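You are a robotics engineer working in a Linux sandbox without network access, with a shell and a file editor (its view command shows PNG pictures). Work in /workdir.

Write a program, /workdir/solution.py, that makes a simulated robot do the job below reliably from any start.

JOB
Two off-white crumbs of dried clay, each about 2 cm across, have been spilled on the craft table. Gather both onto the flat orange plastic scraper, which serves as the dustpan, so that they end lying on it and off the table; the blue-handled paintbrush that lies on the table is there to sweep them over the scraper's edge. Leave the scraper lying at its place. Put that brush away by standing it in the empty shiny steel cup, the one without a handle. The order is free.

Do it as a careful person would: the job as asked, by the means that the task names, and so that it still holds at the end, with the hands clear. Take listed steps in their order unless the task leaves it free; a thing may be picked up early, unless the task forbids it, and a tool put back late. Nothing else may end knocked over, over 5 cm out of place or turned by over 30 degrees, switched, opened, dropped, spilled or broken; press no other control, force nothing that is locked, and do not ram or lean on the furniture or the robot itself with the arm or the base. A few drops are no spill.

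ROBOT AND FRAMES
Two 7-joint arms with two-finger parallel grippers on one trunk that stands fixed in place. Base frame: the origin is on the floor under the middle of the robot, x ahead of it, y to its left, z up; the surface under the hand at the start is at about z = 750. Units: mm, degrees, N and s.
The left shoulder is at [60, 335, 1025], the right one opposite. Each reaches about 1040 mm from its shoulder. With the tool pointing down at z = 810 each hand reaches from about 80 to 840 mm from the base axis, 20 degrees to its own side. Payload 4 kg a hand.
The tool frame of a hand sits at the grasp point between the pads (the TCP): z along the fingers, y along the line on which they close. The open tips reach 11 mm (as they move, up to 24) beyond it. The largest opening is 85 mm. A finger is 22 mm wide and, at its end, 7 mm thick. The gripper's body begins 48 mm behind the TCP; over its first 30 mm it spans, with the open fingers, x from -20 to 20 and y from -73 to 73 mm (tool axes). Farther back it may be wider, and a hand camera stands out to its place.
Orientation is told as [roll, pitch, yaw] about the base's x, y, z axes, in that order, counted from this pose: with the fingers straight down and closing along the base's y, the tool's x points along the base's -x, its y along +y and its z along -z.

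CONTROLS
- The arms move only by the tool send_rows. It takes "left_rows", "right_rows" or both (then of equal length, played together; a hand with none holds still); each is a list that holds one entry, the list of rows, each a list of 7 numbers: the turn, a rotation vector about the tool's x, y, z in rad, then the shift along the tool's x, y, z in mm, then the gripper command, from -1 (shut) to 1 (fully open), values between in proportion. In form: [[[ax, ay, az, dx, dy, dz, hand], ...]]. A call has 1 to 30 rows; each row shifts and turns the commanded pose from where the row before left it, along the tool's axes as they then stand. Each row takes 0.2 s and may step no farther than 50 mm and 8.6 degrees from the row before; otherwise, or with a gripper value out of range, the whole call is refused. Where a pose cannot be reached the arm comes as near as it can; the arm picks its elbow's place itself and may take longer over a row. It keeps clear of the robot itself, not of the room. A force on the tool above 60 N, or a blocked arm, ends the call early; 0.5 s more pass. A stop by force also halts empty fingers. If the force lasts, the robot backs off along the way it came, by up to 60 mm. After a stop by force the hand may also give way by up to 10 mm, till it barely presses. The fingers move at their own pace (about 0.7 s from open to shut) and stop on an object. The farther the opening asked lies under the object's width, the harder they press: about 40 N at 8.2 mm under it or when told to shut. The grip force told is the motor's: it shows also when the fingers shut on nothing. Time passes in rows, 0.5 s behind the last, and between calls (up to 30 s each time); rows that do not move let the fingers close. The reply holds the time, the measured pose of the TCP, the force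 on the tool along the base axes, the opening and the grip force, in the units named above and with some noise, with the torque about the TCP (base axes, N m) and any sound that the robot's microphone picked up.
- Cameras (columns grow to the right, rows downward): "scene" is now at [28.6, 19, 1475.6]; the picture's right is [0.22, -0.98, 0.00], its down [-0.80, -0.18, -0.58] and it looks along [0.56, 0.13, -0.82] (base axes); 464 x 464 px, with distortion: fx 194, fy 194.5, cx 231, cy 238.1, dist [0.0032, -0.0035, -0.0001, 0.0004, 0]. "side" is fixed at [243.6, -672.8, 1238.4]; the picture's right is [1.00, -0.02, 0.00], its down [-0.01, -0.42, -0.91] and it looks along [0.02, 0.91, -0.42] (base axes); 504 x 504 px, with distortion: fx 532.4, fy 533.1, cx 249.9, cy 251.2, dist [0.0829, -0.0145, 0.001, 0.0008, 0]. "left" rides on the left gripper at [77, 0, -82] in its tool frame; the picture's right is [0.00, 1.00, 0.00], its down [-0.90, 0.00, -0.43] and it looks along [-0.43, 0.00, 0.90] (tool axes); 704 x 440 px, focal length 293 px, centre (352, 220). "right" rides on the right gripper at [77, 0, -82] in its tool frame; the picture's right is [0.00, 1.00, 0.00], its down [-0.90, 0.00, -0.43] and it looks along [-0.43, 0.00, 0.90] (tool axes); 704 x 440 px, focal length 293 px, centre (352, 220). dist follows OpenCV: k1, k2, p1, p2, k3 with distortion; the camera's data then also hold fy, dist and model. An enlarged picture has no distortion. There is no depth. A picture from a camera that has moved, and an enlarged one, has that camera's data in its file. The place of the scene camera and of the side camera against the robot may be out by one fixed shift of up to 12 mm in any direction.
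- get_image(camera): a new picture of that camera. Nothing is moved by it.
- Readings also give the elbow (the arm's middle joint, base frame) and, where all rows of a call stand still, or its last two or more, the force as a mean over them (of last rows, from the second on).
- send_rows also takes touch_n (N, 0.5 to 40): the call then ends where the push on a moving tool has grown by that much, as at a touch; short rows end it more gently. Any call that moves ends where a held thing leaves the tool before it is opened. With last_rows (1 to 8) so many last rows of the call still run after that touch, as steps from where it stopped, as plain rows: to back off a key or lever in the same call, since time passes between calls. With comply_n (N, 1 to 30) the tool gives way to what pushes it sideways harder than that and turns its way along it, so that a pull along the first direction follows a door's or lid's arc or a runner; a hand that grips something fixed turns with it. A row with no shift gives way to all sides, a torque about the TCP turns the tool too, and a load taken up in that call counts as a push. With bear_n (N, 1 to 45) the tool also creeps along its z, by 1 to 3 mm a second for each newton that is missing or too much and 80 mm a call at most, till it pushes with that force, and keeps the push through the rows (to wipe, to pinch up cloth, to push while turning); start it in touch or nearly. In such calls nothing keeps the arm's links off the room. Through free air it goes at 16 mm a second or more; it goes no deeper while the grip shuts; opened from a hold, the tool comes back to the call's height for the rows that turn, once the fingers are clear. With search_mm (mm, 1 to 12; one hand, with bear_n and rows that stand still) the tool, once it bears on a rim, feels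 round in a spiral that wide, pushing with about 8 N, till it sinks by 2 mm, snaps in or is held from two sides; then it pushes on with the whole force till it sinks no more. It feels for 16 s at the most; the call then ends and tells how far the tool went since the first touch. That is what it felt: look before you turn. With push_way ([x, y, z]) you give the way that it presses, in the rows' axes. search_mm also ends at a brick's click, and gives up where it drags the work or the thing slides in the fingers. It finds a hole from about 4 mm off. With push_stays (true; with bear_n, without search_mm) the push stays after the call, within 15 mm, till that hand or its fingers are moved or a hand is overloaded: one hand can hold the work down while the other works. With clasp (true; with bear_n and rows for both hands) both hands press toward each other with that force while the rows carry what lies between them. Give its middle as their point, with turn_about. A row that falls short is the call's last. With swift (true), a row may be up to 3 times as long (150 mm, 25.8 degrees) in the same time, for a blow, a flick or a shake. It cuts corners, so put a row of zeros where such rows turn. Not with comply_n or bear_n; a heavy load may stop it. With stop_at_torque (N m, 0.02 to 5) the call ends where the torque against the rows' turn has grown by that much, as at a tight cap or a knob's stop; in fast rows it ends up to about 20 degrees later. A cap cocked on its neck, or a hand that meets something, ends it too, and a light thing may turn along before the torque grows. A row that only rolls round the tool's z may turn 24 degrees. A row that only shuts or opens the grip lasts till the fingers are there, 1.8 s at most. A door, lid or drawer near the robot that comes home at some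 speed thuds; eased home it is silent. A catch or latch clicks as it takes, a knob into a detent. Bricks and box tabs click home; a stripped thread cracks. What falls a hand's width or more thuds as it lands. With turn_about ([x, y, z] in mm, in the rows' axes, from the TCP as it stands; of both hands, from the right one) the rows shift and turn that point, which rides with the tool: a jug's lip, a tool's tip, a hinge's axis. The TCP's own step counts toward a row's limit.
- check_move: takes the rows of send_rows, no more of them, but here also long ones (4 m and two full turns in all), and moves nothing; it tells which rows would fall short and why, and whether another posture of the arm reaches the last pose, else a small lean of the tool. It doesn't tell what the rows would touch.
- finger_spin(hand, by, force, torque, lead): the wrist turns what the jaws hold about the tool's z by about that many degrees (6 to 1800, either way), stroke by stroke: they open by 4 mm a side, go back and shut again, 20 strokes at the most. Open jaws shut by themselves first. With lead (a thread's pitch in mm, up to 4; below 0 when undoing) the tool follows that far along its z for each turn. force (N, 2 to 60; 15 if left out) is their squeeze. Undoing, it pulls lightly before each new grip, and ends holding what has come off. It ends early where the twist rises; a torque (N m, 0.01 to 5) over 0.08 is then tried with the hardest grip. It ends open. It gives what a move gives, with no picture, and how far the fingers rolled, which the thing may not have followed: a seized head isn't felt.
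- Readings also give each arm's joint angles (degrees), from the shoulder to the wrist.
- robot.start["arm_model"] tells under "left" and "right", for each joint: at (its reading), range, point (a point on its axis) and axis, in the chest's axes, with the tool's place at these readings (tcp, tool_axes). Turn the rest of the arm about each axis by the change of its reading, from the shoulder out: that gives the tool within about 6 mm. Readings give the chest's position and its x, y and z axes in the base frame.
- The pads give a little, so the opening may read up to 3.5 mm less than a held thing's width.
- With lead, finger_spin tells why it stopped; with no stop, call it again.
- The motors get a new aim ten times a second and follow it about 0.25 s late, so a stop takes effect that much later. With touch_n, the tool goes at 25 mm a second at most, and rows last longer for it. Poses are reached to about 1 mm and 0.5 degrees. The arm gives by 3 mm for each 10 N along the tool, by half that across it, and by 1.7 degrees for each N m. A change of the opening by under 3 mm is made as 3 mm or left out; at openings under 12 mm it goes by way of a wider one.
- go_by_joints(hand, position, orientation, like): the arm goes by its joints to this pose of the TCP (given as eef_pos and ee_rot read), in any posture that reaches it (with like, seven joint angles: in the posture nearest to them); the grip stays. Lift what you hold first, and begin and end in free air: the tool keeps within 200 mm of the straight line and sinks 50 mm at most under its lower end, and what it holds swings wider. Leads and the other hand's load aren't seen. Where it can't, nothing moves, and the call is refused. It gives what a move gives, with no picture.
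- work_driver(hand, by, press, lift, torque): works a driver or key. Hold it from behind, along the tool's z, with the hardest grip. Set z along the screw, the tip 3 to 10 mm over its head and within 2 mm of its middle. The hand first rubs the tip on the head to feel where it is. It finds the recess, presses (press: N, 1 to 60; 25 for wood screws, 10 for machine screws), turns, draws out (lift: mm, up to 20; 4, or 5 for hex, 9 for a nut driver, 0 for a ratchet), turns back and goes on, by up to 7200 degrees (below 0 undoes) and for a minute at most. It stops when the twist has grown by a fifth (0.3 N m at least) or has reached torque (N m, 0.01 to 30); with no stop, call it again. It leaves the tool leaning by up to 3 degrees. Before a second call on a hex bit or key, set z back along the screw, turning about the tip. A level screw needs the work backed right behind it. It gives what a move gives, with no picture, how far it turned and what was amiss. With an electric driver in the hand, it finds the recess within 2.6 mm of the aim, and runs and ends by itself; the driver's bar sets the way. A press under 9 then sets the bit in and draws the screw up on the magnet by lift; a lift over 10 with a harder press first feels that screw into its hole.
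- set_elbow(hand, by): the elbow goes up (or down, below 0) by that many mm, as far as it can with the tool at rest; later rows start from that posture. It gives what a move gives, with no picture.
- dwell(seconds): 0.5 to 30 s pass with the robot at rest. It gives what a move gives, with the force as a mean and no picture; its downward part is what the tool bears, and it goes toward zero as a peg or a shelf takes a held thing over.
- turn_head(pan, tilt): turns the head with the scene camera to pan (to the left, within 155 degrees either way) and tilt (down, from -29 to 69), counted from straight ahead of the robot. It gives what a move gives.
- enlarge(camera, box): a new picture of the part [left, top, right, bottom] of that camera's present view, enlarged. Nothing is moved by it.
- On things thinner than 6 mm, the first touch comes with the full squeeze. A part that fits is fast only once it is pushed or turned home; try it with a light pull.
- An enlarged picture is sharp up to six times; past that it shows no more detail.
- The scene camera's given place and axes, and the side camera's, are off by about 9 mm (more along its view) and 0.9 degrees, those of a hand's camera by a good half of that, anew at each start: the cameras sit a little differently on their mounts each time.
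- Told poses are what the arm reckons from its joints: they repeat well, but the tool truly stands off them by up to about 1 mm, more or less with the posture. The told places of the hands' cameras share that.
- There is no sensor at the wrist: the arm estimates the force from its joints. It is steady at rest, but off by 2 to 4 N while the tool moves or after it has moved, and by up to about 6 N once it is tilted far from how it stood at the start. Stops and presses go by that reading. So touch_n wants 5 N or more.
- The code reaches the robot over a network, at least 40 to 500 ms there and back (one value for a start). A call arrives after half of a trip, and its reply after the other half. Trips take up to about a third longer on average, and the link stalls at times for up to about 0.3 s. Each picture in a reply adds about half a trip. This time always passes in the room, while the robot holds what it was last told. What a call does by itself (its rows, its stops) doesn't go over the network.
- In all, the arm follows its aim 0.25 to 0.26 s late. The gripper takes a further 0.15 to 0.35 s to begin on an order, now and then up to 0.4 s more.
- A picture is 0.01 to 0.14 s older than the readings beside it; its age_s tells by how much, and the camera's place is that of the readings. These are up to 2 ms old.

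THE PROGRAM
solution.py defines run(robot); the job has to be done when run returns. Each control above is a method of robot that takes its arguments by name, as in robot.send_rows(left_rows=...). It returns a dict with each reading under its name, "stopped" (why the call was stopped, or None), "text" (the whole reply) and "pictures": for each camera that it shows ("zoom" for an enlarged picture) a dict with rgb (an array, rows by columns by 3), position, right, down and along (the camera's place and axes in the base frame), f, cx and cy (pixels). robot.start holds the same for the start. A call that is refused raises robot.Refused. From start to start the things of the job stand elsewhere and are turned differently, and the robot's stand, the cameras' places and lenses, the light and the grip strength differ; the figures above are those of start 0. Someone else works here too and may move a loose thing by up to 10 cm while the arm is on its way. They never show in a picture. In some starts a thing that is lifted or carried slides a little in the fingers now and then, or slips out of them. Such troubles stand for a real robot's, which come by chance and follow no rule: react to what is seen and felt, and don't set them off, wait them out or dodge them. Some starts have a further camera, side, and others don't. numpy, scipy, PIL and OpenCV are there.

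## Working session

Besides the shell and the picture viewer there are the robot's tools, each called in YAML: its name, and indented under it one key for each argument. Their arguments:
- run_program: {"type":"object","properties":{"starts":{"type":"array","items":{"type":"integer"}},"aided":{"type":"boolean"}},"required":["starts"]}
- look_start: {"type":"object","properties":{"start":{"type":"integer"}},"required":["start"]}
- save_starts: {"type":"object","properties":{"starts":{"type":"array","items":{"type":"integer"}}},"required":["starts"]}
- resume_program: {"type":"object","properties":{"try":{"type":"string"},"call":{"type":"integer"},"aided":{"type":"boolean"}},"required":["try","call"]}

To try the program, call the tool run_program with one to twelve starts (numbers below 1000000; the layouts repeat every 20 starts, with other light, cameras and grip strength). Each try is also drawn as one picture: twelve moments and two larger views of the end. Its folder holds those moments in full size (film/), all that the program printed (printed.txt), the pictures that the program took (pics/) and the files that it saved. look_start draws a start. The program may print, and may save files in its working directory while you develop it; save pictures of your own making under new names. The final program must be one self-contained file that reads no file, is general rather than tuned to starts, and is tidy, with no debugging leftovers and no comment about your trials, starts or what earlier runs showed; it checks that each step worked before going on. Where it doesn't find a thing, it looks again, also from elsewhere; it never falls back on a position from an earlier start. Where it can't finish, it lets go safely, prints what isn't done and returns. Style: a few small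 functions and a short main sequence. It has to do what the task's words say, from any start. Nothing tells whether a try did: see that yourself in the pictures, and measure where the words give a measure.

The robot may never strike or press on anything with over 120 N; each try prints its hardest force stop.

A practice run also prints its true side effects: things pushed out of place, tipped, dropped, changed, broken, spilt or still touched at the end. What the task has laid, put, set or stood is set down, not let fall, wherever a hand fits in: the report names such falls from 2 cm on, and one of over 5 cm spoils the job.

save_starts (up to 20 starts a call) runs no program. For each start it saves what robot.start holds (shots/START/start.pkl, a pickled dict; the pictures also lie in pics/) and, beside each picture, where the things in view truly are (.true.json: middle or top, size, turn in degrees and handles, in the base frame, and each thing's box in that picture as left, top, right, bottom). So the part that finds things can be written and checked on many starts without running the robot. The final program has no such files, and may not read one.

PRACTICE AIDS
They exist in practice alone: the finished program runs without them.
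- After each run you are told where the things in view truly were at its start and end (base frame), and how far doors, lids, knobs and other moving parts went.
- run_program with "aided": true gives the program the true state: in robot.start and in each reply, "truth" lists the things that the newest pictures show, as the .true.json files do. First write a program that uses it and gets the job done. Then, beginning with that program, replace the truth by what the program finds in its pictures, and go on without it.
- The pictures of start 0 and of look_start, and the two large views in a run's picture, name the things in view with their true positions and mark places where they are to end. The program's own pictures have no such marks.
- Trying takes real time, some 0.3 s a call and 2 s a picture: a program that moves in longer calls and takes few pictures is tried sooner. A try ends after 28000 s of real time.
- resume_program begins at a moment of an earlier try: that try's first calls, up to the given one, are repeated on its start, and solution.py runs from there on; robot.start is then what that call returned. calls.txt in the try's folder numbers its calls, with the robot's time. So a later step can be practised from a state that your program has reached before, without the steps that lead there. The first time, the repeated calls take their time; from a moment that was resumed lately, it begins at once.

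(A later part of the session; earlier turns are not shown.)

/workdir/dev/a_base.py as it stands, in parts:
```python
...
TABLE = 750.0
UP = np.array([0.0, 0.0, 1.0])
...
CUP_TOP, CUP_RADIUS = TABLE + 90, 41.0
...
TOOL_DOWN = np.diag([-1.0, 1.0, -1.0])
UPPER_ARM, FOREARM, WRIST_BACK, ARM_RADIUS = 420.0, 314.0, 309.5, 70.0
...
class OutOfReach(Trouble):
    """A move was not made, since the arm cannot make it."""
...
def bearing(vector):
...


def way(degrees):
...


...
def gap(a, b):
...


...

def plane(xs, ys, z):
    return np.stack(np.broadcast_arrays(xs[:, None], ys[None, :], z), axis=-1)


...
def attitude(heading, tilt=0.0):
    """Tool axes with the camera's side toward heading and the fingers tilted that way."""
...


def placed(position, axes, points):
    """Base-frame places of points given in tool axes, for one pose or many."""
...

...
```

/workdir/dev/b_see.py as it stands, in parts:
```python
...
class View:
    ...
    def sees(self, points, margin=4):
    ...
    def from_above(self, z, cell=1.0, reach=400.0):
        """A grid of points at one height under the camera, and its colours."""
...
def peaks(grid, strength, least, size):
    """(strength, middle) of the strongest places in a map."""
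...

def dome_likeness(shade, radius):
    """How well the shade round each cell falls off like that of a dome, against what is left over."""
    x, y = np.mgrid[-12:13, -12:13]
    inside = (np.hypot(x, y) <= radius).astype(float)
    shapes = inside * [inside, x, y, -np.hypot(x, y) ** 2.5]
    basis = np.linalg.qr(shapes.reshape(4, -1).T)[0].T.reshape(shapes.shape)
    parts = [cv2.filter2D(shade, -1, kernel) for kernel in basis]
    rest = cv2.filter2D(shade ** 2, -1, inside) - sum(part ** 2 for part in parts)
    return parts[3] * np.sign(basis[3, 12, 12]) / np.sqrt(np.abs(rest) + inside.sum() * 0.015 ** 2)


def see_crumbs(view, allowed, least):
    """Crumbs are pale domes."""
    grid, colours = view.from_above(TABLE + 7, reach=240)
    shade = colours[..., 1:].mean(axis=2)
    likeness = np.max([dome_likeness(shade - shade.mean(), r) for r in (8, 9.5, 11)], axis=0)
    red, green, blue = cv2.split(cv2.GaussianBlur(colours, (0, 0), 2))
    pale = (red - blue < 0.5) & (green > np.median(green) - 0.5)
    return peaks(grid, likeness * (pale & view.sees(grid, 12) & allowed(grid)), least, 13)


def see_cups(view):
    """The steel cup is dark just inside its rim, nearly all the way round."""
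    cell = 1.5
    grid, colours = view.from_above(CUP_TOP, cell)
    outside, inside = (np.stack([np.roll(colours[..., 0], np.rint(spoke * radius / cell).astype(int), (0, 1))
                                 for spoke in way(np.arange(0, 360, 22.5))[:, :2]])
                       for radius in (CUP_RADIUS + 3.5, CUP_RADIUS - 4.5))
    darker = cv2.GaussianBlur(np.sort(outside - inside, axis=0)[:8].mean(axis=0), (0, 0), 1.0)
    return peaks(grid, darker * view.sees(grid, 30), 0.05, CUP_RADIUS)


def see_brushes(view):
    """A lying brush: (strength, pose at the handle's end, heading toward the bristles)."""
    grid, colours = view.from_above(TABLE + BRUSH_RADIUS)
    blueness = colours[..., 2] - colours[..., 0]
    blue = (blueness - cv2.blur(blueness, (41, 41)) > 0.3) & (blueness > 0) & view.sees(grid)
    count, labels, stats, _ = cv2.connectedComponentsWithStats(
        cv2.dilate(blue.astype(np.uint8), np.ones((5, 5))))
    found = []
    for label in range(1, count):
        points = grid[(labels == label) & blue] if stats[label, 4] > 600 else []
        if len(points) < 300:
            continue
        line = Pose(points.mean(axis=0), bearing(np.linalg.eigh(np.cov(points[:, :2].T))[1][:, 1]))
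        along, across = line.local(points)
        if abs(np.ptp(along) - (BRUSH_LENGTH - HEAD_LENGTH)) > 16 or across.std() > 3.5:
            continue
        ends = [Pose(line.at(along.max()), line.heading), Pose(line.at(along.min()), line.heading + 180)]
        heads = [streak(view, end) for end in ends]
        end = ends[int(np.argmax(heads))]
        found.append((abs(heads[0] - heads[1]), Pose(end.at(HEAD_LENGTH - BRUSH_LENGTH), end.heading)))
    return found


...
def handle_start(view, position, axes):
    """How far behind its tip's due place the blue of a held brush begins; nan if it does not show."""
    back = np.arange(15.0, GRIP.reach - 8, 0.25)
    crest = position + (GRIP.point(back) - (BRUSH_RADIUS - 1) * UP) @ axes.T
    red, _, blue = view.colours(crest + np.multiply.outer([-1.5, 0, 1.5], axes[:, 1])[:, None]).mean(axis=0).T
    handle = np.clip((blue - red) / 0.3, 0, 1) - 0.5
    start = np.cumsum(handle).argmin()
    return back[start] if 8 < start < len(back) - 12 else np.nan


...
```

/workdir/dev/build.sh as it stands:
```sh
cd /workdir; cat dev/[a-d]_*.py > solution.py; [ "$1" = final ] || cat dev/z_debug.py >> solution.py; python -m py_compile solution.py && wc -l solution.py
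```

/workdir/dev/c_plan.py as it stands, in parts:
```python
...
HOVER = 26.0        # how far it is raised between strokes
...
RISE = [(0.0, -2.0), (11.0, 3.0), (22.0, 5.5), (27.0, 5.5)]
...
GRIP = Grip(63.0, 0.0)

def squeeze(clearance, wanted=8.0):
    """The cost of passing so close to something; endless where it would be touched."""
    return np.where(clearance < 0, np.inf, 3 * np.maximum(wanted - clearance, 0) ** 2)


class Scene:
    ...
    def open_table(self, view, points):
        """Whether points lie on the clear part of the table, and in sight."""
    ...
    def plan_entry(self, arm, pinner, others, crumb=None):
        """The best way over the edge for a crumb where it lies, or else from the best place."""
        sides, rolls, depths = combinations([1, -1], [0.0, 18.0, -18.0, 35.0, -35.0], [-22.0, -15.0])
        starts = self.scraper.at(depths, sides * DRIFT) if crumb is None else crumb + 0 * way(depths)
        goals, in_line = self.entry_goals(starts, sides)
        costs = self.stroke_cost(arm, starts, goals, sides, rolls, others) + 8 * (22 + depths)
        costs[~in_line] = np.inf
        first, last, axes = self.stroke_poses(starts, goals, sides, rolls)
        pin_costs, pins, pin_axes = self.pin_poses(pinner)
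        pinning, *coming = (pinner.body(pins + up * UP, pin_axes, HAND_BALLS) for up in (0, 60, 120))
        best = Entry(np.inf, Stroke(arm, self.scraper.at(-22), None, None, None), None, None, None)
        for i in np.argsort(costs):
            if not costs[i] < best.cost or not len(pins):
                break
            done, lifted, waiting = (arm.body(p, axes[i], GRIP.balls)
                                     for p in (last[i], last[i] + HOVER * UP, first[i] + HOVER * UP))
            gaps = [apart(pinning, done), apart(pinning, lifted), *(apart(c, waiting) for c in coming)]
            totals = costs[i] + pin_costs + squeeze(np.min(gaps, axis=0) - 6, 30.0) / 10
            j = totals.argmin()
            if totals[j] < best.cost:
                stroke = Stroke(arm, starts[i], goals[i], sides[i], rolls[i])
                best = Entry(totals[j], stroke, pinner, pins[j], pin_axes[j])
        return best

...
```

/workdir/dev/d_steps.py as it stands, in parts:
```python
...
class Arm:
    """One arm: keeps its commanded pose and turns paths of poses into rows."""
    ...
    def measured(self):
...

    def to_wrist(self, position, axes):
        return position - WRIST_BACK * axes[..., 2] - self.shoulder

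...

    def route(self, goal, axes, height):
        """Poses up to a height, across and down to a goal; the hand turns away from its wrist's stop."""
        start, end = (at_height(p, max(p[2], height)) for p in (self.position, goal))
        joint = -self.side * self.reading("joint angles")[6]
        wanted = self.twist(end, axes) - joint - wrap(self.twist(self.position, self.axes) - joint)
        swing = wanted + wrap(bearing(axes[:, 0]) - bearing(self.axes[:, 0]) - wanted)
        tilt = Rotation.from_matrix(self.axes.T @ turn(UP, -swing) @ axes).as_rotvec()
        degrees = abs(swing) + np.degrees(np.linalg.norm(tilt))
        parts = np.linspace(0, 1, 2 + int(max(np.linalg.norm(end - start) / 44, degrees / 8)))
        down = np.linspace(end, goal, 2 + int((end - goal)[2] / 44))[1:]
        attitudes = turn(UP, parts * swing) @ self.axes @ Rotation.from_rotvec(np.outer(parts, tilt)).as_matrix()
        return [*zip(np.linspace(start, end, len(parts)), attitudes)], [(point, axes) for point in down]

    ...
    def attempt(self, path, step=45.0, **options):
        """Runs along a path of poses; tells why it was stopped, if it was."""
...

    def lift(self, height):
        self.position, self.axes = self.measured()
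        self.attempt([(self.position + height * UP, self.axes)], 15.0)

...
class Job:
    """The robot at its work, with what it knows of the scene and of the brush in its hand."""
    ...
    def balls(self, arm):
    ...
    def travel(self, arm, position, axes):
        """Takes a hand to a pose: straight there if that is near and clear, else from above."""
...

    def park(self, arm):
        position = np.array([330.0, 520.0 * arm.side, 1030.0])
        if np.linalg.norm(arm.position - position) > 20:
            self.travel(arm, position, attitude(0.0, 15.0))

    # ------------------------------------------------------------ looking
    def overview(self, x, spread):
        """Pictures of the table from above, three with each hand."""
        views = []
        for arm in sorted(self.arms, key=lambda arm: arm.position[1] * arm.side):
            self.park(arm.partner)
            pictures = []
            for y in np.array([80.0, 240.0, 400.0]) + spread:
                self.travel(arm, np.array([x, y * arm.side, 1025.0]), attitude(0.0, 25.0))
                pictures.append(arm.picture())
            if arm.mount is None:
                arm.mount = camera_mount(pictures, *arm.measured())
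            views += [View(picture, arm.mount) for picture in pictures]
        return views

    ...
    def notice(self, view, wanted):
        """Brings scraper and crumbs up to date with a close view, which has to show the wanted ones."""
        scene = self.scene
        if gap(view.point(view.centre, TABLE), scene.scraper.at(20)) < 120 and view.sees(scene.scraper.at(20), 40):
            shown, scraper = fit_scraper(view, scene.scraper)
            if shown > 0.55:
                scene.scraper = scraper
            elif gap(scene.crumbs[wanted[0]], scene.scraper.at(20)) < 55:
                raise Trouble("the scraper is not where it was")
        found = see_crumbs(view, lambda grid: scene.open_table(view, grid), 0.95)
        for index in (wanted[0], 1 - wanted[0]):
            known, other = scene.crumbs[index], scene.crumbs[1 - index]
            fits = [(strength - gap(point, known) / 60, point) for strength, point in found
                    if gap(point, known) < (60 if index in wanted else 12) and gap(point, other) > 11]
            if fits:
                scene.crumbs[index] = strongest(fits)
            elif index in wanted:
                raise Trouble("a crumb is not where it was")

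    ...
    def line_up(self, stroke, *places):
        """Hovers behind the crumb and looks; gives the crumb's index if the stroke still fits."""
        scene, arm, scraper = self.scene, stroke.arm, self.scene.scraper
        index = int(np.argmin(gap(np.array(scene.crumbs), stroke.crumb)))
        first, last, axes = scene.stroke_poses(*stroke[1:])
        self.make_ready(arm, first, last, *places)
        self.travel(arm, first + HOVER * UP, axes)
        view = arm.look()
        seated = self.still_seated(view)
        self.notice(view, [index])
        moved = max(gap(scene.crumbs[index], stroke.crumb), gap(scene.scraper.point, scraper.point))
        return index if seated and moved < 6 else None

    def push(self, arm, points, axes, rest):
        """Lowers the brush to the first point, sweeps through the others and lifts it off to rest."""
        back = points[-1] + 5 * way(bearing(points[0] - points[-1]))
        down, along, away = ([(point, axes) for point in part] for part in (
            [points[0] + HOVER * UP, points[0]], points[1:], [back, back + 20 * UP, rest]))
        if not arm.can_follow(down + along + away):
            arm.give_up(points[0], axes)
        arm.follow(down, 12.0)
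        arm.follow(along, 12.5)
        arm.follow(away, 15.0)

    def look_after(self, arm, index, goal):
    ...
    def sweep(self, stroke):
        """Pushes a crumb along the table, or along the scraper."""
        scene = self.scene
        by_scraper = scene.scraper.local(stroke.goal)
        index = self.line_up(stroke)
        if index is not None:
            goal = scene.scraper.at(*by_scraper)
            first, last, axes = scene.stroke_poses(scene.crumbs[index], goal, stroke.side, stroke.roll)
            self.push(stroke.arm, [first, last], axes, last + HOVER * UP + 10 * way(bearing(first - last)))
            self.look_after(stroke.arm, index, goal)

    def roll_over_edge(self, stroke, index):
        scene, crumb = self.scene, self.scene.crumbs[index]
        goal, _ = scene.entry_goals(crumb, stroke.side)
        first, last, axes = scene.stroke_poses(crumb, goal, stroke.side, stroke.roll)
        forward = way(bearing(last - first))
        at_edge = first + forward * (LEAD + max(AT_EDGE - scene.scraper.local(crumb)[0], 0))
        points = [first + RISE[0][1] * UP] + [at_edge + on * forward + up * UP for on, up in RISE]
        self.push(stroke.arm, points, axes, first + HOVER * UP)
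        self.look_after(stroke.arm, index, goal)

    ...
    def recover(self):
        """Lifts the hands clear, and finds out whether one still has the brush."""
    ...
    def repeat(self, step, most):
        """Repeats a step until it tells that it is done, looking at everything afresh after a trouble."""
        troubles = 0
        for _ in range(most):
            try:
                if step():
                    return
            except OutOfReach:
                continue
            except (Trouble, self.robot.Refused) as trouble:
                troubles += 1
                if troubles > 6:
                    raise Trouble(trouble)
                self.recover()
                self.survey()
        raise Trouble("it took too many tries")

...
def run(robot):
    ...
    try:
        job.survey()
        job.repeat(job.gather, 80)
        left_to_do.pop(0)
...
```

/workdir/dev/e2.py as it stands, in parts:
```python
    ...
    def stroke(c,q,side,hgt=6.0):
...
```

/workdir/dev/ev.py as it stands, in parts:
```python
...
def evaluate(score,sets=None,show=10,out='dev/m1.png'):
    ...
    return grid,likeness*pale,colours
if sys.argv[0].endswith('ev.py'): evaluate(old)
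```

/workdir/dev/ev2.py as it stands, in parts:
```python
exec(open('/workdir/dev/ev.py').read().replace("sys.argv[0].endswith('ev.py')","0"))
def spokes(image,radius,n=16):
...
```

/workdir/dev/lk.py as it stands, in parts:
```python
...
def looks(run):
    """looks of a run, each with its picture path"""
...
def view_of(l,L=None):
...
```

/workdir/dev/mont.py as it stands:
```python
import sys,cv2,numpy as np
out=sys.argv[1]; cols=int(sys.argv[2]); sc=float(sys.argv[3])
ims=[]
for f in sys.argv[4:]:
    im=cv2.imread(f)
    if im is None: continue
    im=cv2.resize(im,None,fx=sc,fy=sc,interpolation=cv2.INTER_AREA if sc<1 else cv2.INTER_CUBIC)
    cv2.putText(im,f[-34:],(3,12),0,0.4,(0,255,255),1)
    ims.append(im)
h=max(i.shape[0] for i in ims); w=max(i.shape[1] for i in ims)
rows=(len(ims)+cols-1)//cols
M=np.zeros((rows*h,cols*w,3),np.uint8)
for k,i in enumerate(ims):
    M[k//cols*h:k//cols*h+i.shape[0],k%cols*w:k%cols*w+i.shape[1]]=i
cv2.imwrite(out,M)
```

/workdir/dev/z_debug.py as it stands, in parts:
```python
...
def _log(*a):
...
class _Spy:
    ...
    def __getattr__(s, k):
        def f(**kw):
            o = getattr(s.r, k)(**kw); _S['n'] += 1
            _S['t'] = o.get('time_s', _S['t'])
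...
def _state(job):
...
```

View /workdir/dev/m1.png

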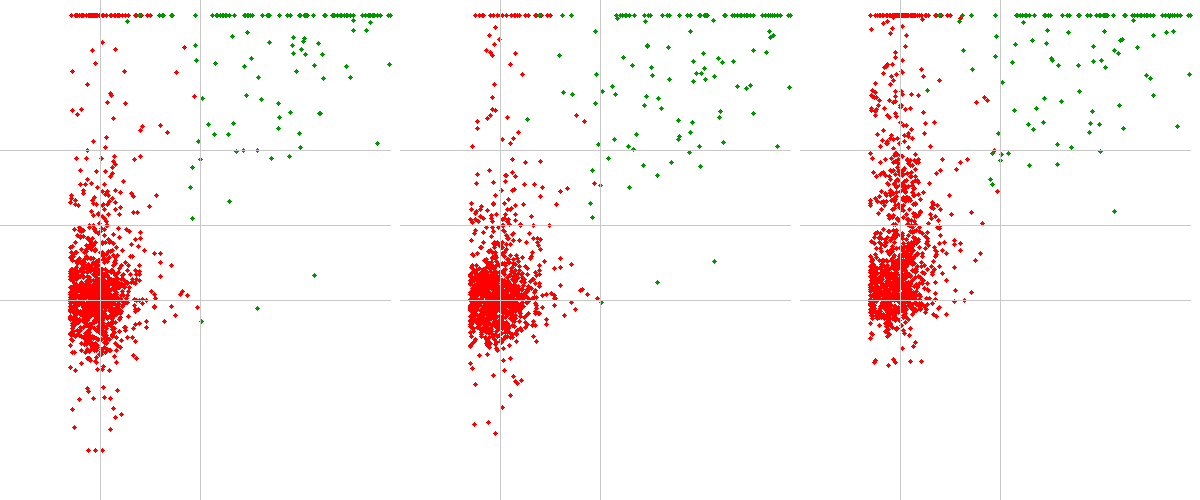

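```bash
cd /workdir && cat > dev/ev4.py <<'EOF'
exec(open('/workdir/dev/ev.py').read().replace("sys.argv[0].endswith('ev.py')","0"))
def around(image, radius):
    return np.stack([np.roll(image, np.rint(spoke * radius).astype(int), (0, 1)) for spoke in way(np.arange(0, 360, 22.5))[:, :2]])
def new(view):
    grid, colours = view.from_above(TABLE + 7, reach=240)
    shade = colours[..., 1:].mean(axis=2)
    dome = np.max([dome_likeness(shade - shade.mean(), r) for r in (8, 9.5, 11)], axis=0)
    drops = around(shade, 4) - np.min([around(shade, r) for r in (7, 8.5, 10, 11.5)], axis=0)
    ringed = np.clip(np.sort(drops, axis=0)[:6].mean(axis=0) / 0.07, 0, 1)
    red, green, blue = cv2.split(cv2.GaussianBlur(colours, (0, 0), 2))
    pale = (red - blue < 0.5) & (green > np.median(green) - 0.5)
    darkest = cv2.erode(cv2.dilate(shade, np.ones((5,5))), cv2.getStructuringElement(cv2.MORPH_ELLIPSE,(29,29)))
    return grid, dome*ringed*pale*(darkest>shade-0.9), colours
evaluate(new)
EOF
time python dev/ev4.py
```

```text
true 151 [0.0, 0.97, 1.61, 1.98, 2.44, 3.06] err [1.5 3.1 7. ]
false 225 [1.81, 1.58, 1.4, 1.15, 0.91, 0.68]
real	0m45.219s
user	0m40.919s
sys	0m4.672s
```

View /workdir/dev/m1.png

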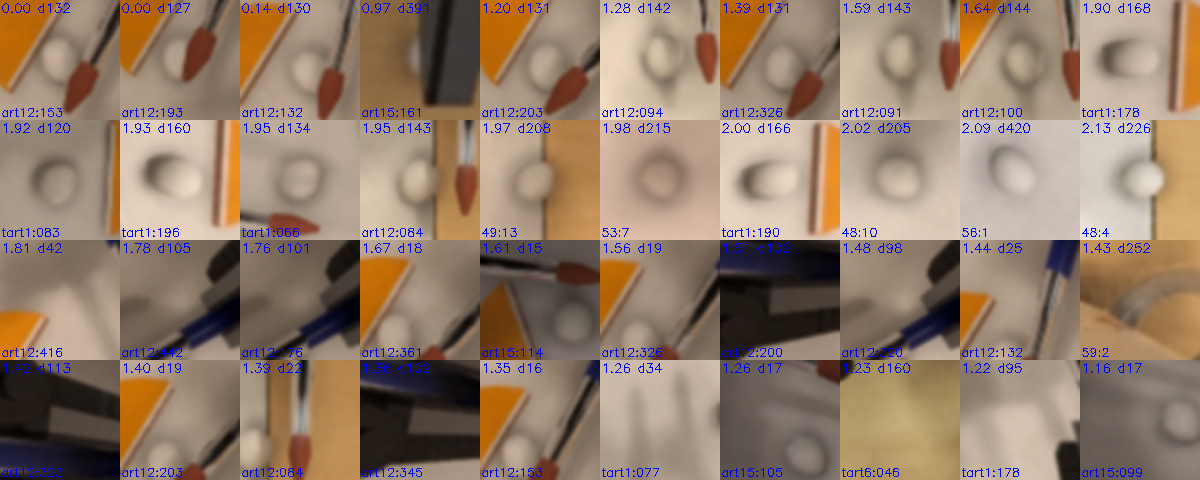

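```bash
cd /workdir && python - <<'EOF'
import json,glob,collections
tall=collections.defaultdict(list)
for k in range(20):
    seen={}
    for f in glob.glob(f'shots/{k}/pics/*.true.json'):
        d=json.load(open(f)); 
        L=d if isinstance(d,list) else d.get('things',d.get('truth',[]))
        for t in L:
            if 'foot_top_z' in t and t['foot_top_z'][1]>860: seen[t['name']]=(t['centre'][:2],t['foot_top_z'][1])
    print(k,seen)
EOF
python dev/mont.py dev/m1.png 4 0.7 shots/{0,3,6,8,12,15,16,19}/pics/000_scene.png
```

```text
0 {}
1 {}
2 {}
3 {'black saucepan': ([755.0, -121.0], 872.0)}
4 {}
5 {}
6 {}
7 {}
8 {}
9 {'black saucepan': ([805.0, -21.0], 872.0)}
10 {}
11 {'black saucepan': ([805.0, -121.0], 872.0)}
12 {}
13 {}
14 {}
15 {'black saucepan': ([805.0, -71.0], 872.0)}
16 {'black saucepan': ([805.0, -121.0], 872.0)}
17 {}
18 {'black saucepan': ([855.0, -71.0], 872.0)}
19 {}
```

View /workdir/dev/m1.png

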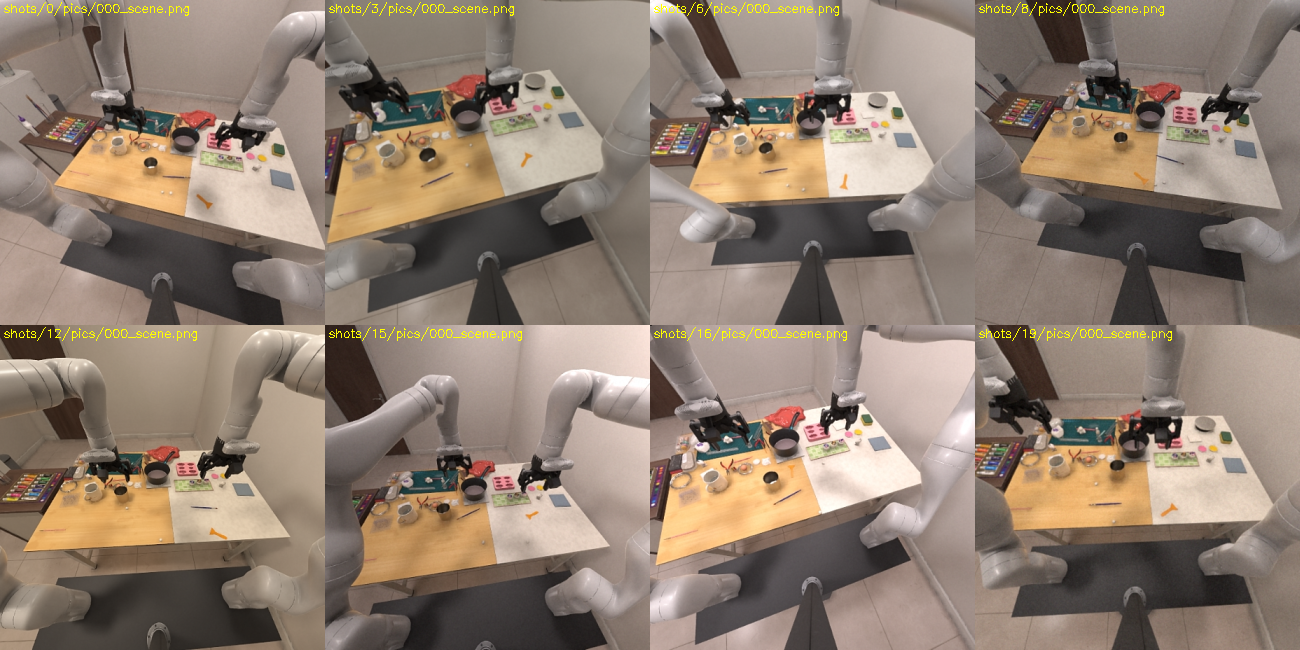

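```bash
cd /workdir && python - <<'EOF'
import json,numpy as np,cv2,glob
out=[]
for k in (0,6,8,16,12,15):
    j=json.load(open(f'shots/{k}/pics/000_scene.json')); im=cv2.imread(f'shots/{k}/pics/000_scene.png')
    A=np.stack([j[x] for x in('right','down','along')],1); P=np.array(j['position'])
    for y,c in((-800,(0,0,255)),(-1000,(0,255,0)),(-1200,(255,0,0))):
        for x in range(-200,900,40):
            l=(np.array([x,y,0.])-P)@A; u=(j['cx']+j['f']*l[0]/l[2],j['cy']+j['f']*l[1]/l[2]); cv2.circle(im,(int(u[0]),int(u[1])),1,c,-1)
    out.append(im[150:,230:])
cv2.imwrite('dev/m1.png',np.hstack(out))
import collections
for k in range(20):
    T={}
    for f in glob.glob(f'shots/{k}/pics/*.true.json'):
        d=json.load(open(f)); L=d if isinstance(d,list) else d.get('things',d.get('truth',[]))
        for t in L: T[t['name']]=t
    print(k,T.get('black saucepan',{}).get('centre'),end=' ')
print(list(T))
EOF
```

```text
0 None 1 None 2 None 3 [755.0, -121.0, 817.0] 4 None 5 None 6 None 7 None 8 None 9 [805.0, -21.0, 817.0] 10 None 11 [805.0, -121.0, 817.0] 12 None 13 None 14 None 15 [805.0, -71.0, 817.0] 16 [805.0, -121.0, 817.0] 17 None 18 [855.0, -71.0, 817.0] 19 None ['blue paintbrush', 'clay crumb', 'orange plastic scraper', 'steel tool cup', 'patterned mug', 'peach clay ball', 'yellow clay punch', 'red clay punch', 'small clear box', 'small wire coil']
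```

View /workdir/dev/m1.png

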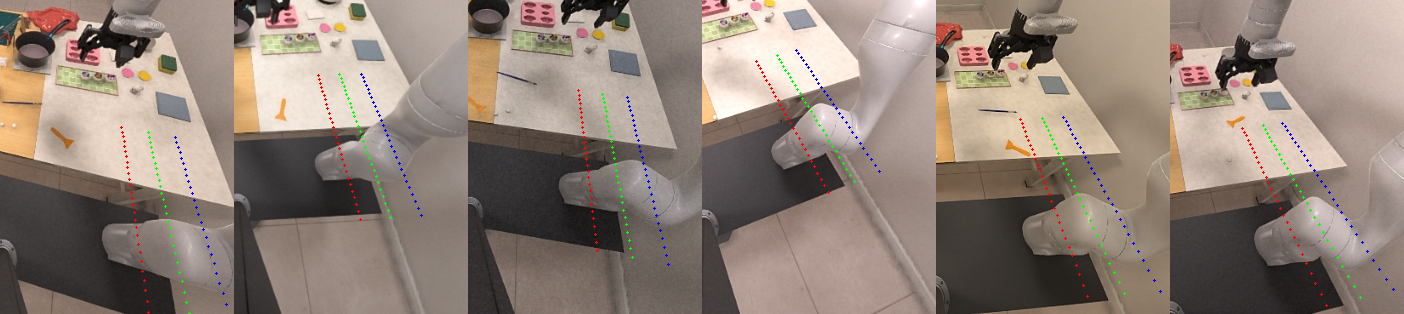

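```bash
cd /workdir && cp -r dev/[a-d]_*.py old/ && python - <<'EOF'
import re
def sub(path, old, new, count=1):
    s=open(path).read(); assert old in s, (path, old[:60]); open(path,'w').write(s.replace(old,new,count))
A,B,C,D=['dev/%s.py'%n for n in('a_base','b_see','c_plan','d_steps')]
# geometry
sub(A,'''def plane(''','''def angle_between(a, b):
    return np.degrees(np.arctan2(np.linalg.norm(np.cross(a, b), axis=-1), (a * b).sum(-1)))


def plane(''')
# seeing
sub(B,'''def dome_likeness(''','''def around(image, cells):
    """For each cell of a map, the values at sixteen places on a circle round it."""
    return np.stack([np.roll(image, np.rint(spoke * cells).astype(int), (0, 1))
                     for spoke in way(np.arange(0, 360, 22.5))[:, :2]])


def dome_likeness(''')
s=open(B).read()
i,j=s.index('def see_crumbs'),s.index('def see_brushes')
s=s[:i]+'''def see_crumbs(view, allowed, least):
    """Crumbs are pale domes, darker toward their rim all the way round."""
    grid, colours = view.from_above(TABLE + 7, reach=240)
    shade = colours[..., 1:].mean(axis=2)
    dome = np.max([dome_likeness(shade - shade.mean(), r) for r in (8, 9.5, 11)], axis=0)
    drops = around(shade, 4) - np.min([around(shade, r) for r in (7, 8.5, 10, 11.5)], axis=0)
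    rimmed = np.clip(np.sort(drops, axis=0)[:6].mean(axis=0) / 0.07, 0, 1)
    red, green, blue = cv2.split(cv2.GaussianBlur(colours, (0, 0), 2))
    pale = (red - blue < 0.5) & (green > np.percentile(green, 70) - 0.7)
    return peaks(grid, dome * rimmed * (pale & view.sees(grid, 12) & allowed(grid)), least, 13)


def see_cups(view):
    """The steel cup is dark just inside its rim, nearly all the way round."""
    cell = 1.5
    grid, colours = view.from_above(CUP_TOP, cell)
    outside, inside = (around(colours[..., 0], (CUP_RADIUS + off) / cell) for off in (3.5, -4.5))
    darker = cv2.GaussianBlur(np.sort(outside - inside, axis=0)[:8].mean(axis=0), (0, 0), 1.0)
    return peaks(grid, darker * view.sees(grid, 30), 0.05, CUP_RADIUS)


'''+s[j:]
open(B,'w').write(s)
sub(B,'''    for label in range(1, count):
        points = grid[(labels == label) & blue] if stats[label, 4] > 600 else []
        if len(points) < 300:
            continue
''','''    for label in 1 + np.flatnonzero(stats[1:, cv2.CC_STAT_AREA] > 600):
        patch = (labels == label) & blue
        points = grid[patch & (blueness > 0.35 * np.percentile(blueness[patch], 75))]
        if len(points) < 300:
            continue
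''')
sub(B,"    count, labels, stats, _ = cv2","    _, labels, stats, _ = cv2")
sub(B,"handle = np.clip((blue - red) / 0.3, 0, 1) - 0.5","handle = np.clip((blue - red) / max(np.percentile(blue - red, 85), 0.3), 0, 0.8) - 0.4")
# planning
sub(C,'''            done, lifted, waiting = (arm.body(p, axes[i], GRIP.balls)
                                     for p in (last[i], last[i] + HOVER * UP, first[i] + HOVER * UP))
''','''            places = last[i], hovering(last[i], axes[i]), hovering(first[i], axes[i])
            done, lifted, waiting = (arm.body(place, axes[i], GRIP.balls) for place in places)
''')
sub(C,'''def squeeze(''','''def hovering(position, axes):
    """A tool position drawn back along the fingers, from which the brush hides no crumb beside it."""
    return position - HOVER * axes[..., 2]


def squeeze(''')
# arm
s=open(D).read()
i,j=s.index('    def to_wrist'),s.index('    def route')
s=s[:i]+'''    def links(self, position, axes):
        """The upper arm and the forearm as vectors, for a tool pose reached with the elbow up."""
        wrist = position - WRIST_BACK * axes[..., 2] - self.shoulder
        span = np.linalg.norm(wrist, axis=-1, keepdims=True)
        along = (UPPER_ARM ** 2 - FOREARM ** 2 + span ** 2) / (2 * span)
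        upward = UP - wrist * wrist[..., 2:] / span ** 2
        upward *= np.sqrt(np.maximum(UPPER_ARM ** 2 - along ** 2, 0) / upward[..., 2:])
        upper = wrist * along / span + upward
        return upper, wrist - upper

    def body(self, position, axes, balls):
        """Balls that cover the hand and the arm."""
        upper, fore = (link[..., None, :] for link in self.links(position, axes))
        parts = np.arange(0, 1, 0.25)[:, None]
        links = self.shoulder + np.concatenate([parts * upper, upper + parts * fore], axis=-2)
        centres = np.concatenate([placed(position, axes, balls), links], axis=-2)
        return np.insert(centres, 3, np.append(balls[:, 3], [ARM_RADIUS] * 8), axis=-1)

    def twist(self, position, axes):
        """How far the camera's side is turned from the way that the forearm points."""
        return bearing(np.einsum("...i,...ij->...j", self.links(position, axes)[1], axes))

    def strain(self, position, axes):
        """The cost of a pose near the end of the arm's reach or of its wrist's range."""
        upper, fore = self.links(position, axes)
        span, bend = np.linalg.norm(upper + fore, axis=-1), angle_between(fore, axes[..., 2])
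        slack = np.min([715 - span, span - 262, 3 * (113 - bend), 3 * (bend - 8),
                        2 * (168 - np.abs(self.twist(position, axes)))], axis=0)
        failures = sum((gap(position, failed) < 35) & ((axes * failed_axes).sum(axis=(-1, -2)) > 2.9)
                       for failed, failed_axes in self.out_of_reach)
        return squeeze(np.where(failures > 1, -1.0, slack), 40.0) / 25

    def give_up(self, position, axes):
        self.out_of_reach.append((position, axes))
        raise OutOfReach(f"the {self.name} arm cannot get to a pose")

    def swing_to(self, position, axes):
        """Goes to a pose in free air by the joints, into the posture with the elbow up."""
        upper, fore = self.links(position, axes)
        heading = bearing(upper + fore)
        like = [-self.side * heading, 90 - angle_between(upper, way(heading)), 0, angle_between(upper, fore),
                0, angle_between(fore, axes[:, 2]), -self.side * self.twist(position, axes)]
        orientation = Rotation.from_matrix(axes @ TOOL_DOWN).as_euler("xyz", degrees=True)
        self.reply = self.robot.go_by_joints(hand=self.name, position=position.tolist(),
                                             orientation=orientation.tolist(), like=[float(v) for v in like])
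        self.position, self.axes = self.measured()

'''+s[j:]
open(D,'w').write(s)
sub(D,'''    def park(self, arm):
        position = np.array([330.0, 520.0 * arm.side, 1030.0])
        if np.linalg.norm(arm.position - position) > 20:
            self.travel(arm, position, attitude(0.0, 15.0))
''','''    def soar(self, arm, x, outward, axes):
        """Takes a hand to a place high over the table, on its own side."""
        position = np.array([x, outward * arm.side, TABLE + 275])
        if np.linalg.norm(arm.position - position) < 20:
            return
        if arm.position[2] < TABLE + 200:
            arm.lift(TABLE + 210 - arm.position[2], 40.0)
        try:
            arm.swing_to(position, axes)
        except self.robot.Refused:
            self.travel(arm, position, axes)

    def park(self, arm):
        """Takes a hand out of the way; one that has the brush stays over the table."""
        x, outward = (440.0, 380.0) if arm is self.holder else (340.0, 640.0)
        self.soar(arm, x, outward, attitude(20.0 * arm.side))
''')
sub(D,'''            self.park(arm.partner)
            pictures = []
            for y in np.array([80.0, 240.0, 400.0]) + spread:
                self.travel(arm, np.array([x, y * arm.side, 1025.0]), attitude(0.0, 25.0))
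''','''            self.soar(arm.partner, x, 400 + spread, axes)
            pictures = []
            for outward in (80, 240, 400):
                self.soar(arm, x, outward + spread, axes)
''')
sub(D,'''        views = []
        for arm in sorted''','''        views, axes = [], attitude(0.0, 25.0)
        for arm in sorted''')
sub(D,'''    def lift(self, height):''','''    def lift(self, height, step=15.0):''')
sub(D,'''self.attempt([(self.position + height * UP, self.axes)], 15.0)''','''self.attempt([(self.position + height * UP, self.axes)], step)''')
sub(D,'''        found = see_crumbs(view, lambda grid: scene.open_table(view, grid), 0.95)''','''        found = see_crumbs(view, lambda grid: scene.open_table(view, grid), 1.0)''')
sub(D,'''            fits = [(strength - gap(point, known) / 60, point) for strength, point in found
                    if gap(point, known) < (60 if index in wanted else 12) and gap(point, other) > 11]
            if fits:''','''            fits = [(strength - min(gap(point, known) / 35, 0.8), point) for strength, point in found
                    if gap(point, known) < (60 if index in wanted else 12) and gap(point, other) > 11]
            if fits and max(fit for fit, _ in fits) > 0.9:''')
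sub(D,"self.travel(arm, first + HOVER * UP, axes)","self.travel(arm, hovering(first, axes), axes)")
sub(D,"[points[0] + HOVER * UP, points[0]], points[1:], [back, back + 20 * UP, rest]))","[hovering(points[0], axes), points[0]], points[1:], [back, hovering(back, axes), hovering(rest, axes)]))")
sub(D,"axes, last + HOVER * UP + 10 * way(bearing(first - last)))","axes, last + 10 * way(bearing(first - last)))")
sub(D,"self.push(stroke.arm, points, axes, first + HOVER * UP)\n        self.look_after(stroke.arm, index, goal)","self.push(stroke.arm, points, axes, first)\n        self.mark = None\n        self.look_after(stroke.arm, index, goal)")
sub(D,'''            except OutOfReach:
                continue
''','''            except OutOfReach:
                self.recover()
                for arm in self.arms:
                    self.park(arm)
''')
sub('dev/z_debug.py',"o = getattr(s.r, k)(**kw); _S['n'] += 1","""t0 = _S['t']
            try: o = getattr(s.r, k)(**kw)
            except s.r.Refused as e:
                _log('   REFUSED', k, str(e)[:150]); raise
            _S['n'] += 1
            if k == 'go_by_joints':
                J = np.array(o[kw['hand'] + '_joint angles'])
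                if np.abs(J - kw['like']).max() > 12 or _S.get('verbose'): _log('   GBJ %.1fs' % (o['time_s'] - t0), J.round(), np.round(kw['like']))""")
EOF
sh dev/build.sh; python dev/t15.py; python dev/t17.py | grep pics | cut -c30-
python - <<'EOF'
exec(open('/workdir/dev/lk.py').read())
class R: start=pickle.load(open('/workdir/shots/0/start.pkl','rb'))
A={n:Arm(R,n) for n in('left','right')}
for l in looks('020_start1')[8:18]+looks('020_start12')[4:22:2]:
    a=A[l['hand']]; u,f=a.links(*l['pose'])
    m=handle_start(view_of(l),*l['pose']) if l['held'] else None
    print(l['hand'],l['joints'].round(),'model j6 %.0f j7 %.0f'%(angle_between(f,l['pose'][1][:,2]),-a.side*a.twist(*l['pose'])),m)
EOF
```

```text
1316 solution.py
46 0.23s [l r 115/0]..E51....E61 [359, 252]
48 0.37s [r r 63/0].E54..E64 [314, 258]
49 0.38s [l l 63/0]..E74...E84 [306, 252]
50 0.39s [l r 87/0]..E74/-18../-30...E83/-18 [328, 259]
52 0.22s [l r 87/0]...E64/-18./-30./30....E74/-18 [288, 246]
53 0.42s [r r 63/0].E60.....E70 [300, 247]
55 0.16s [l l 63/0]./30./30E88/-35./-30.../-30E98/-35 [294, 252]
56 0.14s there is no clear wa [298, 281]
58 0.59s [r r 63/0]..E71../-30..E78/18 [277, 259]
59 0.49s [r r 63/0]....E47......E57 [291, 270]
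/066_left.png [360.0, 182.0, 754.0] 90.0 [(0.614852899685502, array([361.4, 178.2, 750. ]), 90.3414050835722)]
/069_left.png [360.0, 182.0, 754.0] 90.0 [(0.7576515804976225, array([361. , 177.7, 750. ]), 90.44393159483393)]
/072_left.png [360.0, 182.0, 754.0] 90.0 [(0.6138753164559603, array([361. , 177.7, 750. ]), 90.42287390303319)]
right [  8.  49. -40.  94.  38.  52.  19.] model j6 44 j7 49 39.75
right [ 26.  38. -23. 108.  11.  43. -56.] model j6 43 j7 -38 40.75
right [ 11.  32. -24. 121.  14.  37. -46.] model j6 36 j7 -26 40.5
right [ 11.  32. -24. 121.  13.  36. -47.] model j6 36 j7 -28 40.25
right [ -3.  28. -23. 129.  14.  33. -35.] model j6 32 j7 -15 40.25
right [-18.  33. -38. 127.  46.  39.  27.] model j6 29 j7 57 39.75
right [-17.  30. -39. 134.  48.  35.  24.] model j6 25 j7 55 39.75
right [-28.  37.  -1. 130. -52.  42. -96.] model j6 43 j7 -95 39.25
right [ -3.  48. -53. 130.  68.  70.  74.] model j6 40 j7 97 39.75
right [-28.  36.  -2. 130. -52.  42. -96.] model j6 42 j7 -95 39.0
right [-61. -23. -59. 123. -27.  46.  16.] model j6 42 j7 -34 None
right [-139.  -48. -107.   99.  -49.   71.  -53.] model j6 51 j7 -100 None
right [-142.  -56. -113.  104.  -58.   63.  -46.] model j6 38 j7 -100 nan
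right [-147.  -54. -112.   99.  -54.   66.  -39.] model j6 44 j7 -88 None
right [-100.  -40. -137.  112.  -37.   52.   11.] model j6 42 j7 -24 39.5
right [-110.  -40. -130.  116.  -43.   53.    4.] model j6 38 j7 -36 39.25
right [-117.  -36. -130.  125.  -41.   47.   22.] model j6 34 j7 -21 39.5
left [  63.   53.   22.   54.  -18.   76. -134.] model j6 75 j7 -144 None
left [  63.   58.   21.   60.  -20.   65. -133.] model j6 64 j7 -144 37.5
```

```bash
cd /workdir && cat >> dev/z_debug.py <<'EOF'
_VARIANTS = {'A': [(0, -2), (1.5, -2), (13.5, 4.5), (26.5, 4.5)],
             'B': [(0, -2), (4, -2), (11, 6.5), (20, 9.5), (27, 9.5)],
             'C': [(0, -3), (4, -3), (15, 3), (27, 4.5)]}
_roe = Job.roll_over_edge
def _roe2(self, stroke, index):
    global RISE
    _S['entries'] = _S.get('entries', int(abs(self.robot.start['left_eef_pos'][1]))) + 1
    name = ''
    if _VARIANTS:
        name = sorted(_VARIANTS)[_S['entries'] % len(_VARIANTS)]; RISE = [p for p in _VARIANTS[name]]
        if RISE[0][1] == RISE[1][1]: RISE = RISE[1:]
    before = _state(self)
    try: _roe(self, stroke, index)
    finally: _log('   ENTRY', name, stroke.arm.name[0], 's%d r%d' % (stroke.side, stroke.roll), 'i%d' % index, before.split('|')[-1], '->', _state(self).split('|')[-1])
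Job.roll_over_edge = _roe2
EOF
sed -i 's/job.repeat(job.gather, 80)/job.repeat(job.gather, 45)/' dev/d_steps.py; sh dev/build.sh
```

```text
1331 solution.py
```

run_program:
  starts: [1,6,12,15]
  aided: true

```text
start 1: the program ran to its end; ended at 566 s after 308 calls; force stops 0; side effects: none; picture: runs/021_start1/film.png
truly, at the start (base frame, mm): blue paintbrush middle [482.0, -93.0, 754.0], turned 81.0 degrees; clay crumb middle [327.0, 33.0, 757.0], turned -106.0 degrees; orange plastic scraper middle [318.0, -196.0, 751.0], turned 87.0 degrees; clay crumb middle [376.0, -63.0, 756.0], turned 173.0 degrees; steel tool cup middle [509.0, 185.0, 795.0], turned 128.0 degrees; clay berry pot middle [663.0, -328.0, 775.0], turned 170.0 degrees; checked drying tray middle [660.0, -340.0, 754.0], turned 90.0 degrees; clay pebble pot middle [669.0, -384.0, 775.0], turned 130.0 degrees
truly, at the end (base frame, mm): blue paintbrush middle [414.0, -329.0, 754.0], turned 0.0 degrees; clay crumb middle [300.0, -227.0, 758.0], turned -136.0 degrees; orange plastic scraper middle [320.0, -201.0, 751.0], turned 87.0 degrees; clay crumb middle [318.0, -210.0, 758.0], turned 149.0 degrees; steel tool cup middle [509.0, 185.0, 795.0], turned 128.0 degrees; pink needle tool middle [350.0, 549.0, 753.0], turned 90.0 degrees; clear clay press plate middle [568.0, 525.0, 767.0], turned 98.0 degrees; grey work tile middle [600.0, -700.0, 753.0], turned 85.0 degrees; unpainted puppy figurine middle [638.0, -550.0, 776.0], turned 100.0 degrees; white paint tube middle [590.0, 798.0, 751.0], turned 85.0 degrees; white paint cap middle [590.0, 847.0, 757.0], turned 85.0 degrees; sky blue paint tube middle [629.0, 798.0, 751.0], turned 85.0 degrees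; patterned mug middle [570.0, 364.0, 797.0], turned 150.0 degrees; sky blue paint cap middle [629.0, 847.0, 757.0], turned 85.0 degrees; thick wire coil middle [692.0, 582.0, 755.0], turned 90.0 degrees
Not done: sweeping the crumbs onto the scraper and standing the brush in the cup, since there is no clear way from a crumb to the scraper.

start 6: the program crashed; ended at 802 s after 432 calls; force stops 0; side effects: blue brush is still touched; picture: runs/021_start6/film.png
truly, at the start (base frame, mm): blue paintbrush middle [366.0, 219.0, 754.0], turned 97.0 degrees; clay crumb middle [238.0, 39.0, 757.0], turned 176.0 degrees; orange plastic scraper middle [278.0, -201.0, 751.0], turned -18.0 degrees; clay crumb middle [268.0, 128.0, 756.0], turned 148.0 degrees; steel tool cup middle [475.0, 248.0, 795.0], turned 131.0 degrees; patterned mug middle [520.0, 414.0, 797.0], turned 150.0 degrees; peach clay ball middle [612.0, 261.0, 765.0]; yellow clay punch middle [622.0, 328.0, 763.0], turned 90.0 degrees; red clay punch middle [627.0, 316.0, 763.0], turned 90.0 degrees; small wire coil middle [614.0, 258.0, 755.0], turned 90.0 degrees; small clear box middle [625.0, 322.0, 759.0], turned 125.0 degrees; long-nose pliers handle middle [674.0, 344.0, 755.0], turned to -0.0 degrees (shut 0.0, open 14.0); white clay disc middle [648.0, 183.0, 754.0]; long-nose pliers middle [658.0, 380.0, 755.0], turned 2.0 degrees; sealed white clay pack middle [631.0, 470.0, 757.0]; short pink modelling tool middle [694.0, 262.0, 754.0], turned 96.0 degrees
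truly, at the end (base frame, mm): blue paintbrush middle [419.0, 373.0, 1005.0], turned 20.0 degrees; clay crumb middle [219.0, -185.0, 757.0], turned 166.0 degrees; orange plastic scraper middle [282.0, -201.0, 751.0], turned -17.0 degrees; clay crumb middle [268.0, 128.0, 756.0], turned 148.0 degrees; steel tool cup middle [475.0, 248.0, 795.0], turned 131.0 degrees; patterned mug middle [520.0, 414.0, 797.0], turned 150.0 degrees; peach clay ball middle [612.0, 261.0, 765.0]; clear clay press plate middle [518.0, 575.0, 767.0], turned 98.0 degrees; sealed white clay pack middle [631.0, 470.0, 757.0]; grey work tile middle [550.0, -650.0, 753.0], turned 85.0 degrees; small wire coil middle [614.0, 258.0, 755.0], turned 90.0 degrees; long-nose pliers middle [658.0, 380.0, 755.0], turned 2.0 degrees; long-nose pliers handle middle [674.0, 344.0, 755.0], turned to -0.0 degrees (shut 0.0, open 14.0); pink needle tool middle [300.0, 599.0, 753.0], turned 90.0 degrees; unpainted puppy figurine middle [588.0, -500.0, 776.0], turned 100.0 degrees; short pink modelling tool middle [694.0, 262.0, 754.0], turned 96.0 degrees
truly, parts that move: long-nose pliers handle turns from 0 (shut) to 14 (open) degrees: -0 at the start, -0 to -0 on the way, -0 at the end
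Not done: sweeping the crumbs onto the scraper and standing the brush in the cup, since a crumb is not where it was.
Traceback (most recent call last):
  File "solution.py", line 1312, in run
    try: _run(_Spy(robot))
         ~~~~^^^^^^^^^^^^^
  File "solution.py", line 1236, in run
    job.clear_hands()
    ~~~~~~~~~~~~~~~^^
  File "solution.py", line 1286, in g
    try: r = f(self, *a)
             ~^^^^^^^^^^
  File "solution.py", line 1219, in clear_hands
    self.lay_down(self.holder)
    ~~~~~~~~~~~~~^^^^^^^^^^^^^
  File "solution.py", line 1286, in g
    try: r = f(self, *a)
             ~^^^^^^^^^^
  File "solution.py", line 1034, in lay_down
    self.travel(arm, position + 50 * UP, axes)
    ~~~~~~~~~~~^^^^^^^^^^^^^^^^^^^^^^^^^^^^^^^
  File "solution.py", line 894, in travel
    arm.give_up(position, axes)
    ~~~~~~~~~~~^^^^^^^^^^^^^^^^
  File "solution.py", line 768, in give_up
    raise OutOfReach(f"the {self.name} arm cannot get to a pose")
<run_path>.OutOfReach: the left arm cannot get to a pose

start 12: the program ran to its end; ended at 742 s after 403 calls; force stops 0; side effects: none; picture: runs/021_start12/film.png
truly, at the start (base frame, mm): blue paintbrush middle [506.0, -321.0, 754.0], turned -97.0 degrees; clay crumb middle [528.0, 182.0, 757.0], turned -56.0 degrees; orange plastic scraper middle [324.0, -356.0, 751.0], turned -122.0 degrees; clay crumb middle [311.0, -26.0, 756.0], turned -2.0 degrees; steel tool cup middle [607.0, 214.0, 795.0], turned 94.0 degrees; patterned mug middle [620.0, 414.0, 797.0], turned 150.0 degrees; peach clay ball middle [712.0, 261.0, 765.0]
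truly, at the end (base frame, mm): blue paintbrush middle [613.0, 245.0, 837.0], turned 75.0 degrees; clay crumb middle [350.0, -331.0, 759.0], turned -38.0 degrees; orange plastic scraper middle [324.0, -357.0, 751.0], turned -122.0 degrees; clay crumb middle [324.0, -356.0, 758.0], turned -62.0 degrees; steel tool cup middle [607.0, 214.0, 795.0], turned 94.0 degrees; pink needle tool middle [400.0, 599.0, 753.0], turned 90.0 degrees; clear clay press plate middle [618.0, 575.0, 767.0], turned 98.0 degrees; grey work tile middle [650.0, -650.0, 753.0], turned 85.0 degrees; patterned mug middle [620.0, 414.0, 797.0], turned 150.0 degrees
truly, parts that move: long-nose pliers handle turns from 0 (shut) to 14 (open) degrees: -0 at the start, -0 to -0 on the way, -0 at the end

start 15: the program ran to its end; ended at 474 s after 225 calls; force stops 0; side effects: none; picture: runs/021_start15/film.png
truly, at the start (base frame, mm): blue paintbrush middle [567.0, 30.0, 754.0], turned 114.0 degrees; clay crumb middle [359.0, -43.0, 757.0], turned -152.0 degrees; orange plastic scraper middle [507.0, -402.0, 751.0], turned -70.0 degrees; clay crumb middle [328.0, -296.0, 756.0], turned 84.0 degrees; steel tool cup middle [570.0, 180.0, 795.0], turned 90.0 degrees; crumpled tissue middle [682.0, 126.0, 760.0]; black saucepan middle [805.0, -71.0, 817.0], turned -36.0 degrees; white clay disc middle [698.0, 183.0, 754.0]; white tile middle [738.0, -28.0, 755.0], turned 93.0 degrees; peach clay ball middle [662.0, 261.0, 765.0]; small wire coil middle [664.0, 258.0, 755.0], turned 90.0 degrees; spray button middle [849.0, 209.0, 849.0], slid to -0.0 (shut 0.0, open 4.0); spray head middle [849.0, 209.0, 798.0], turned 90.0 degrees
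truly, at the end (base frame, mm): blue paintbrush middle [412.0, -208.0, 754.0], turned 30.0 degrees; clay crumb middle [359.0, -43.0, 757.0], turned -152.0 degrees; orange plastic scraper middle [507.0, -402.0, 751.0], turned -70.0 degrees; clay crumb middle [493.0, -328.0, 756.0], turned 106.0 degrees; steel tool cup middle [570.0, 180.0, 795.0], turned 90.0 degrees; pink needle tool middle [350.0, 599.0, 753.0], turned 90.0 degrees; clear clay press plate middle [568.0, 575.0, 767.0], turned 98.0 degrees; grey work tile middle [600.0, -650.0, 753.0], turned 85.0 degrees; patterned mug middle [570.0, 414.0, 797.0], turned 150.0 degrees; unpainted puppy figurine middle [638.0, -500.0, 776.0], turned 100.0 degrees; white paint tube middle [590.0, 848.0, 751.0], turned 85.0 degrees; thick wire coil middle [692.0, 632.0, 755.0], turned 90.0 degrees
truly, parts that move: spray button slides from 0 (shut) to 4 (open) mm: -0 at the start, -0 to -0 on the way, -0 at the end; long-nose pliers handle turns from 0 (shut) to 14 (open) degrees: -0 at the start, -0 to -0 on the way, -0 at the end; round-nose pliers handle turns from 0 (shut) to 17 (open) degrees: -0 at the start, -0 to -0 on the way, -0 at the end
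Not done: sweeping the crumbs onto the scraper and standing the brush in the cup, since a crumb is not where it was.
```

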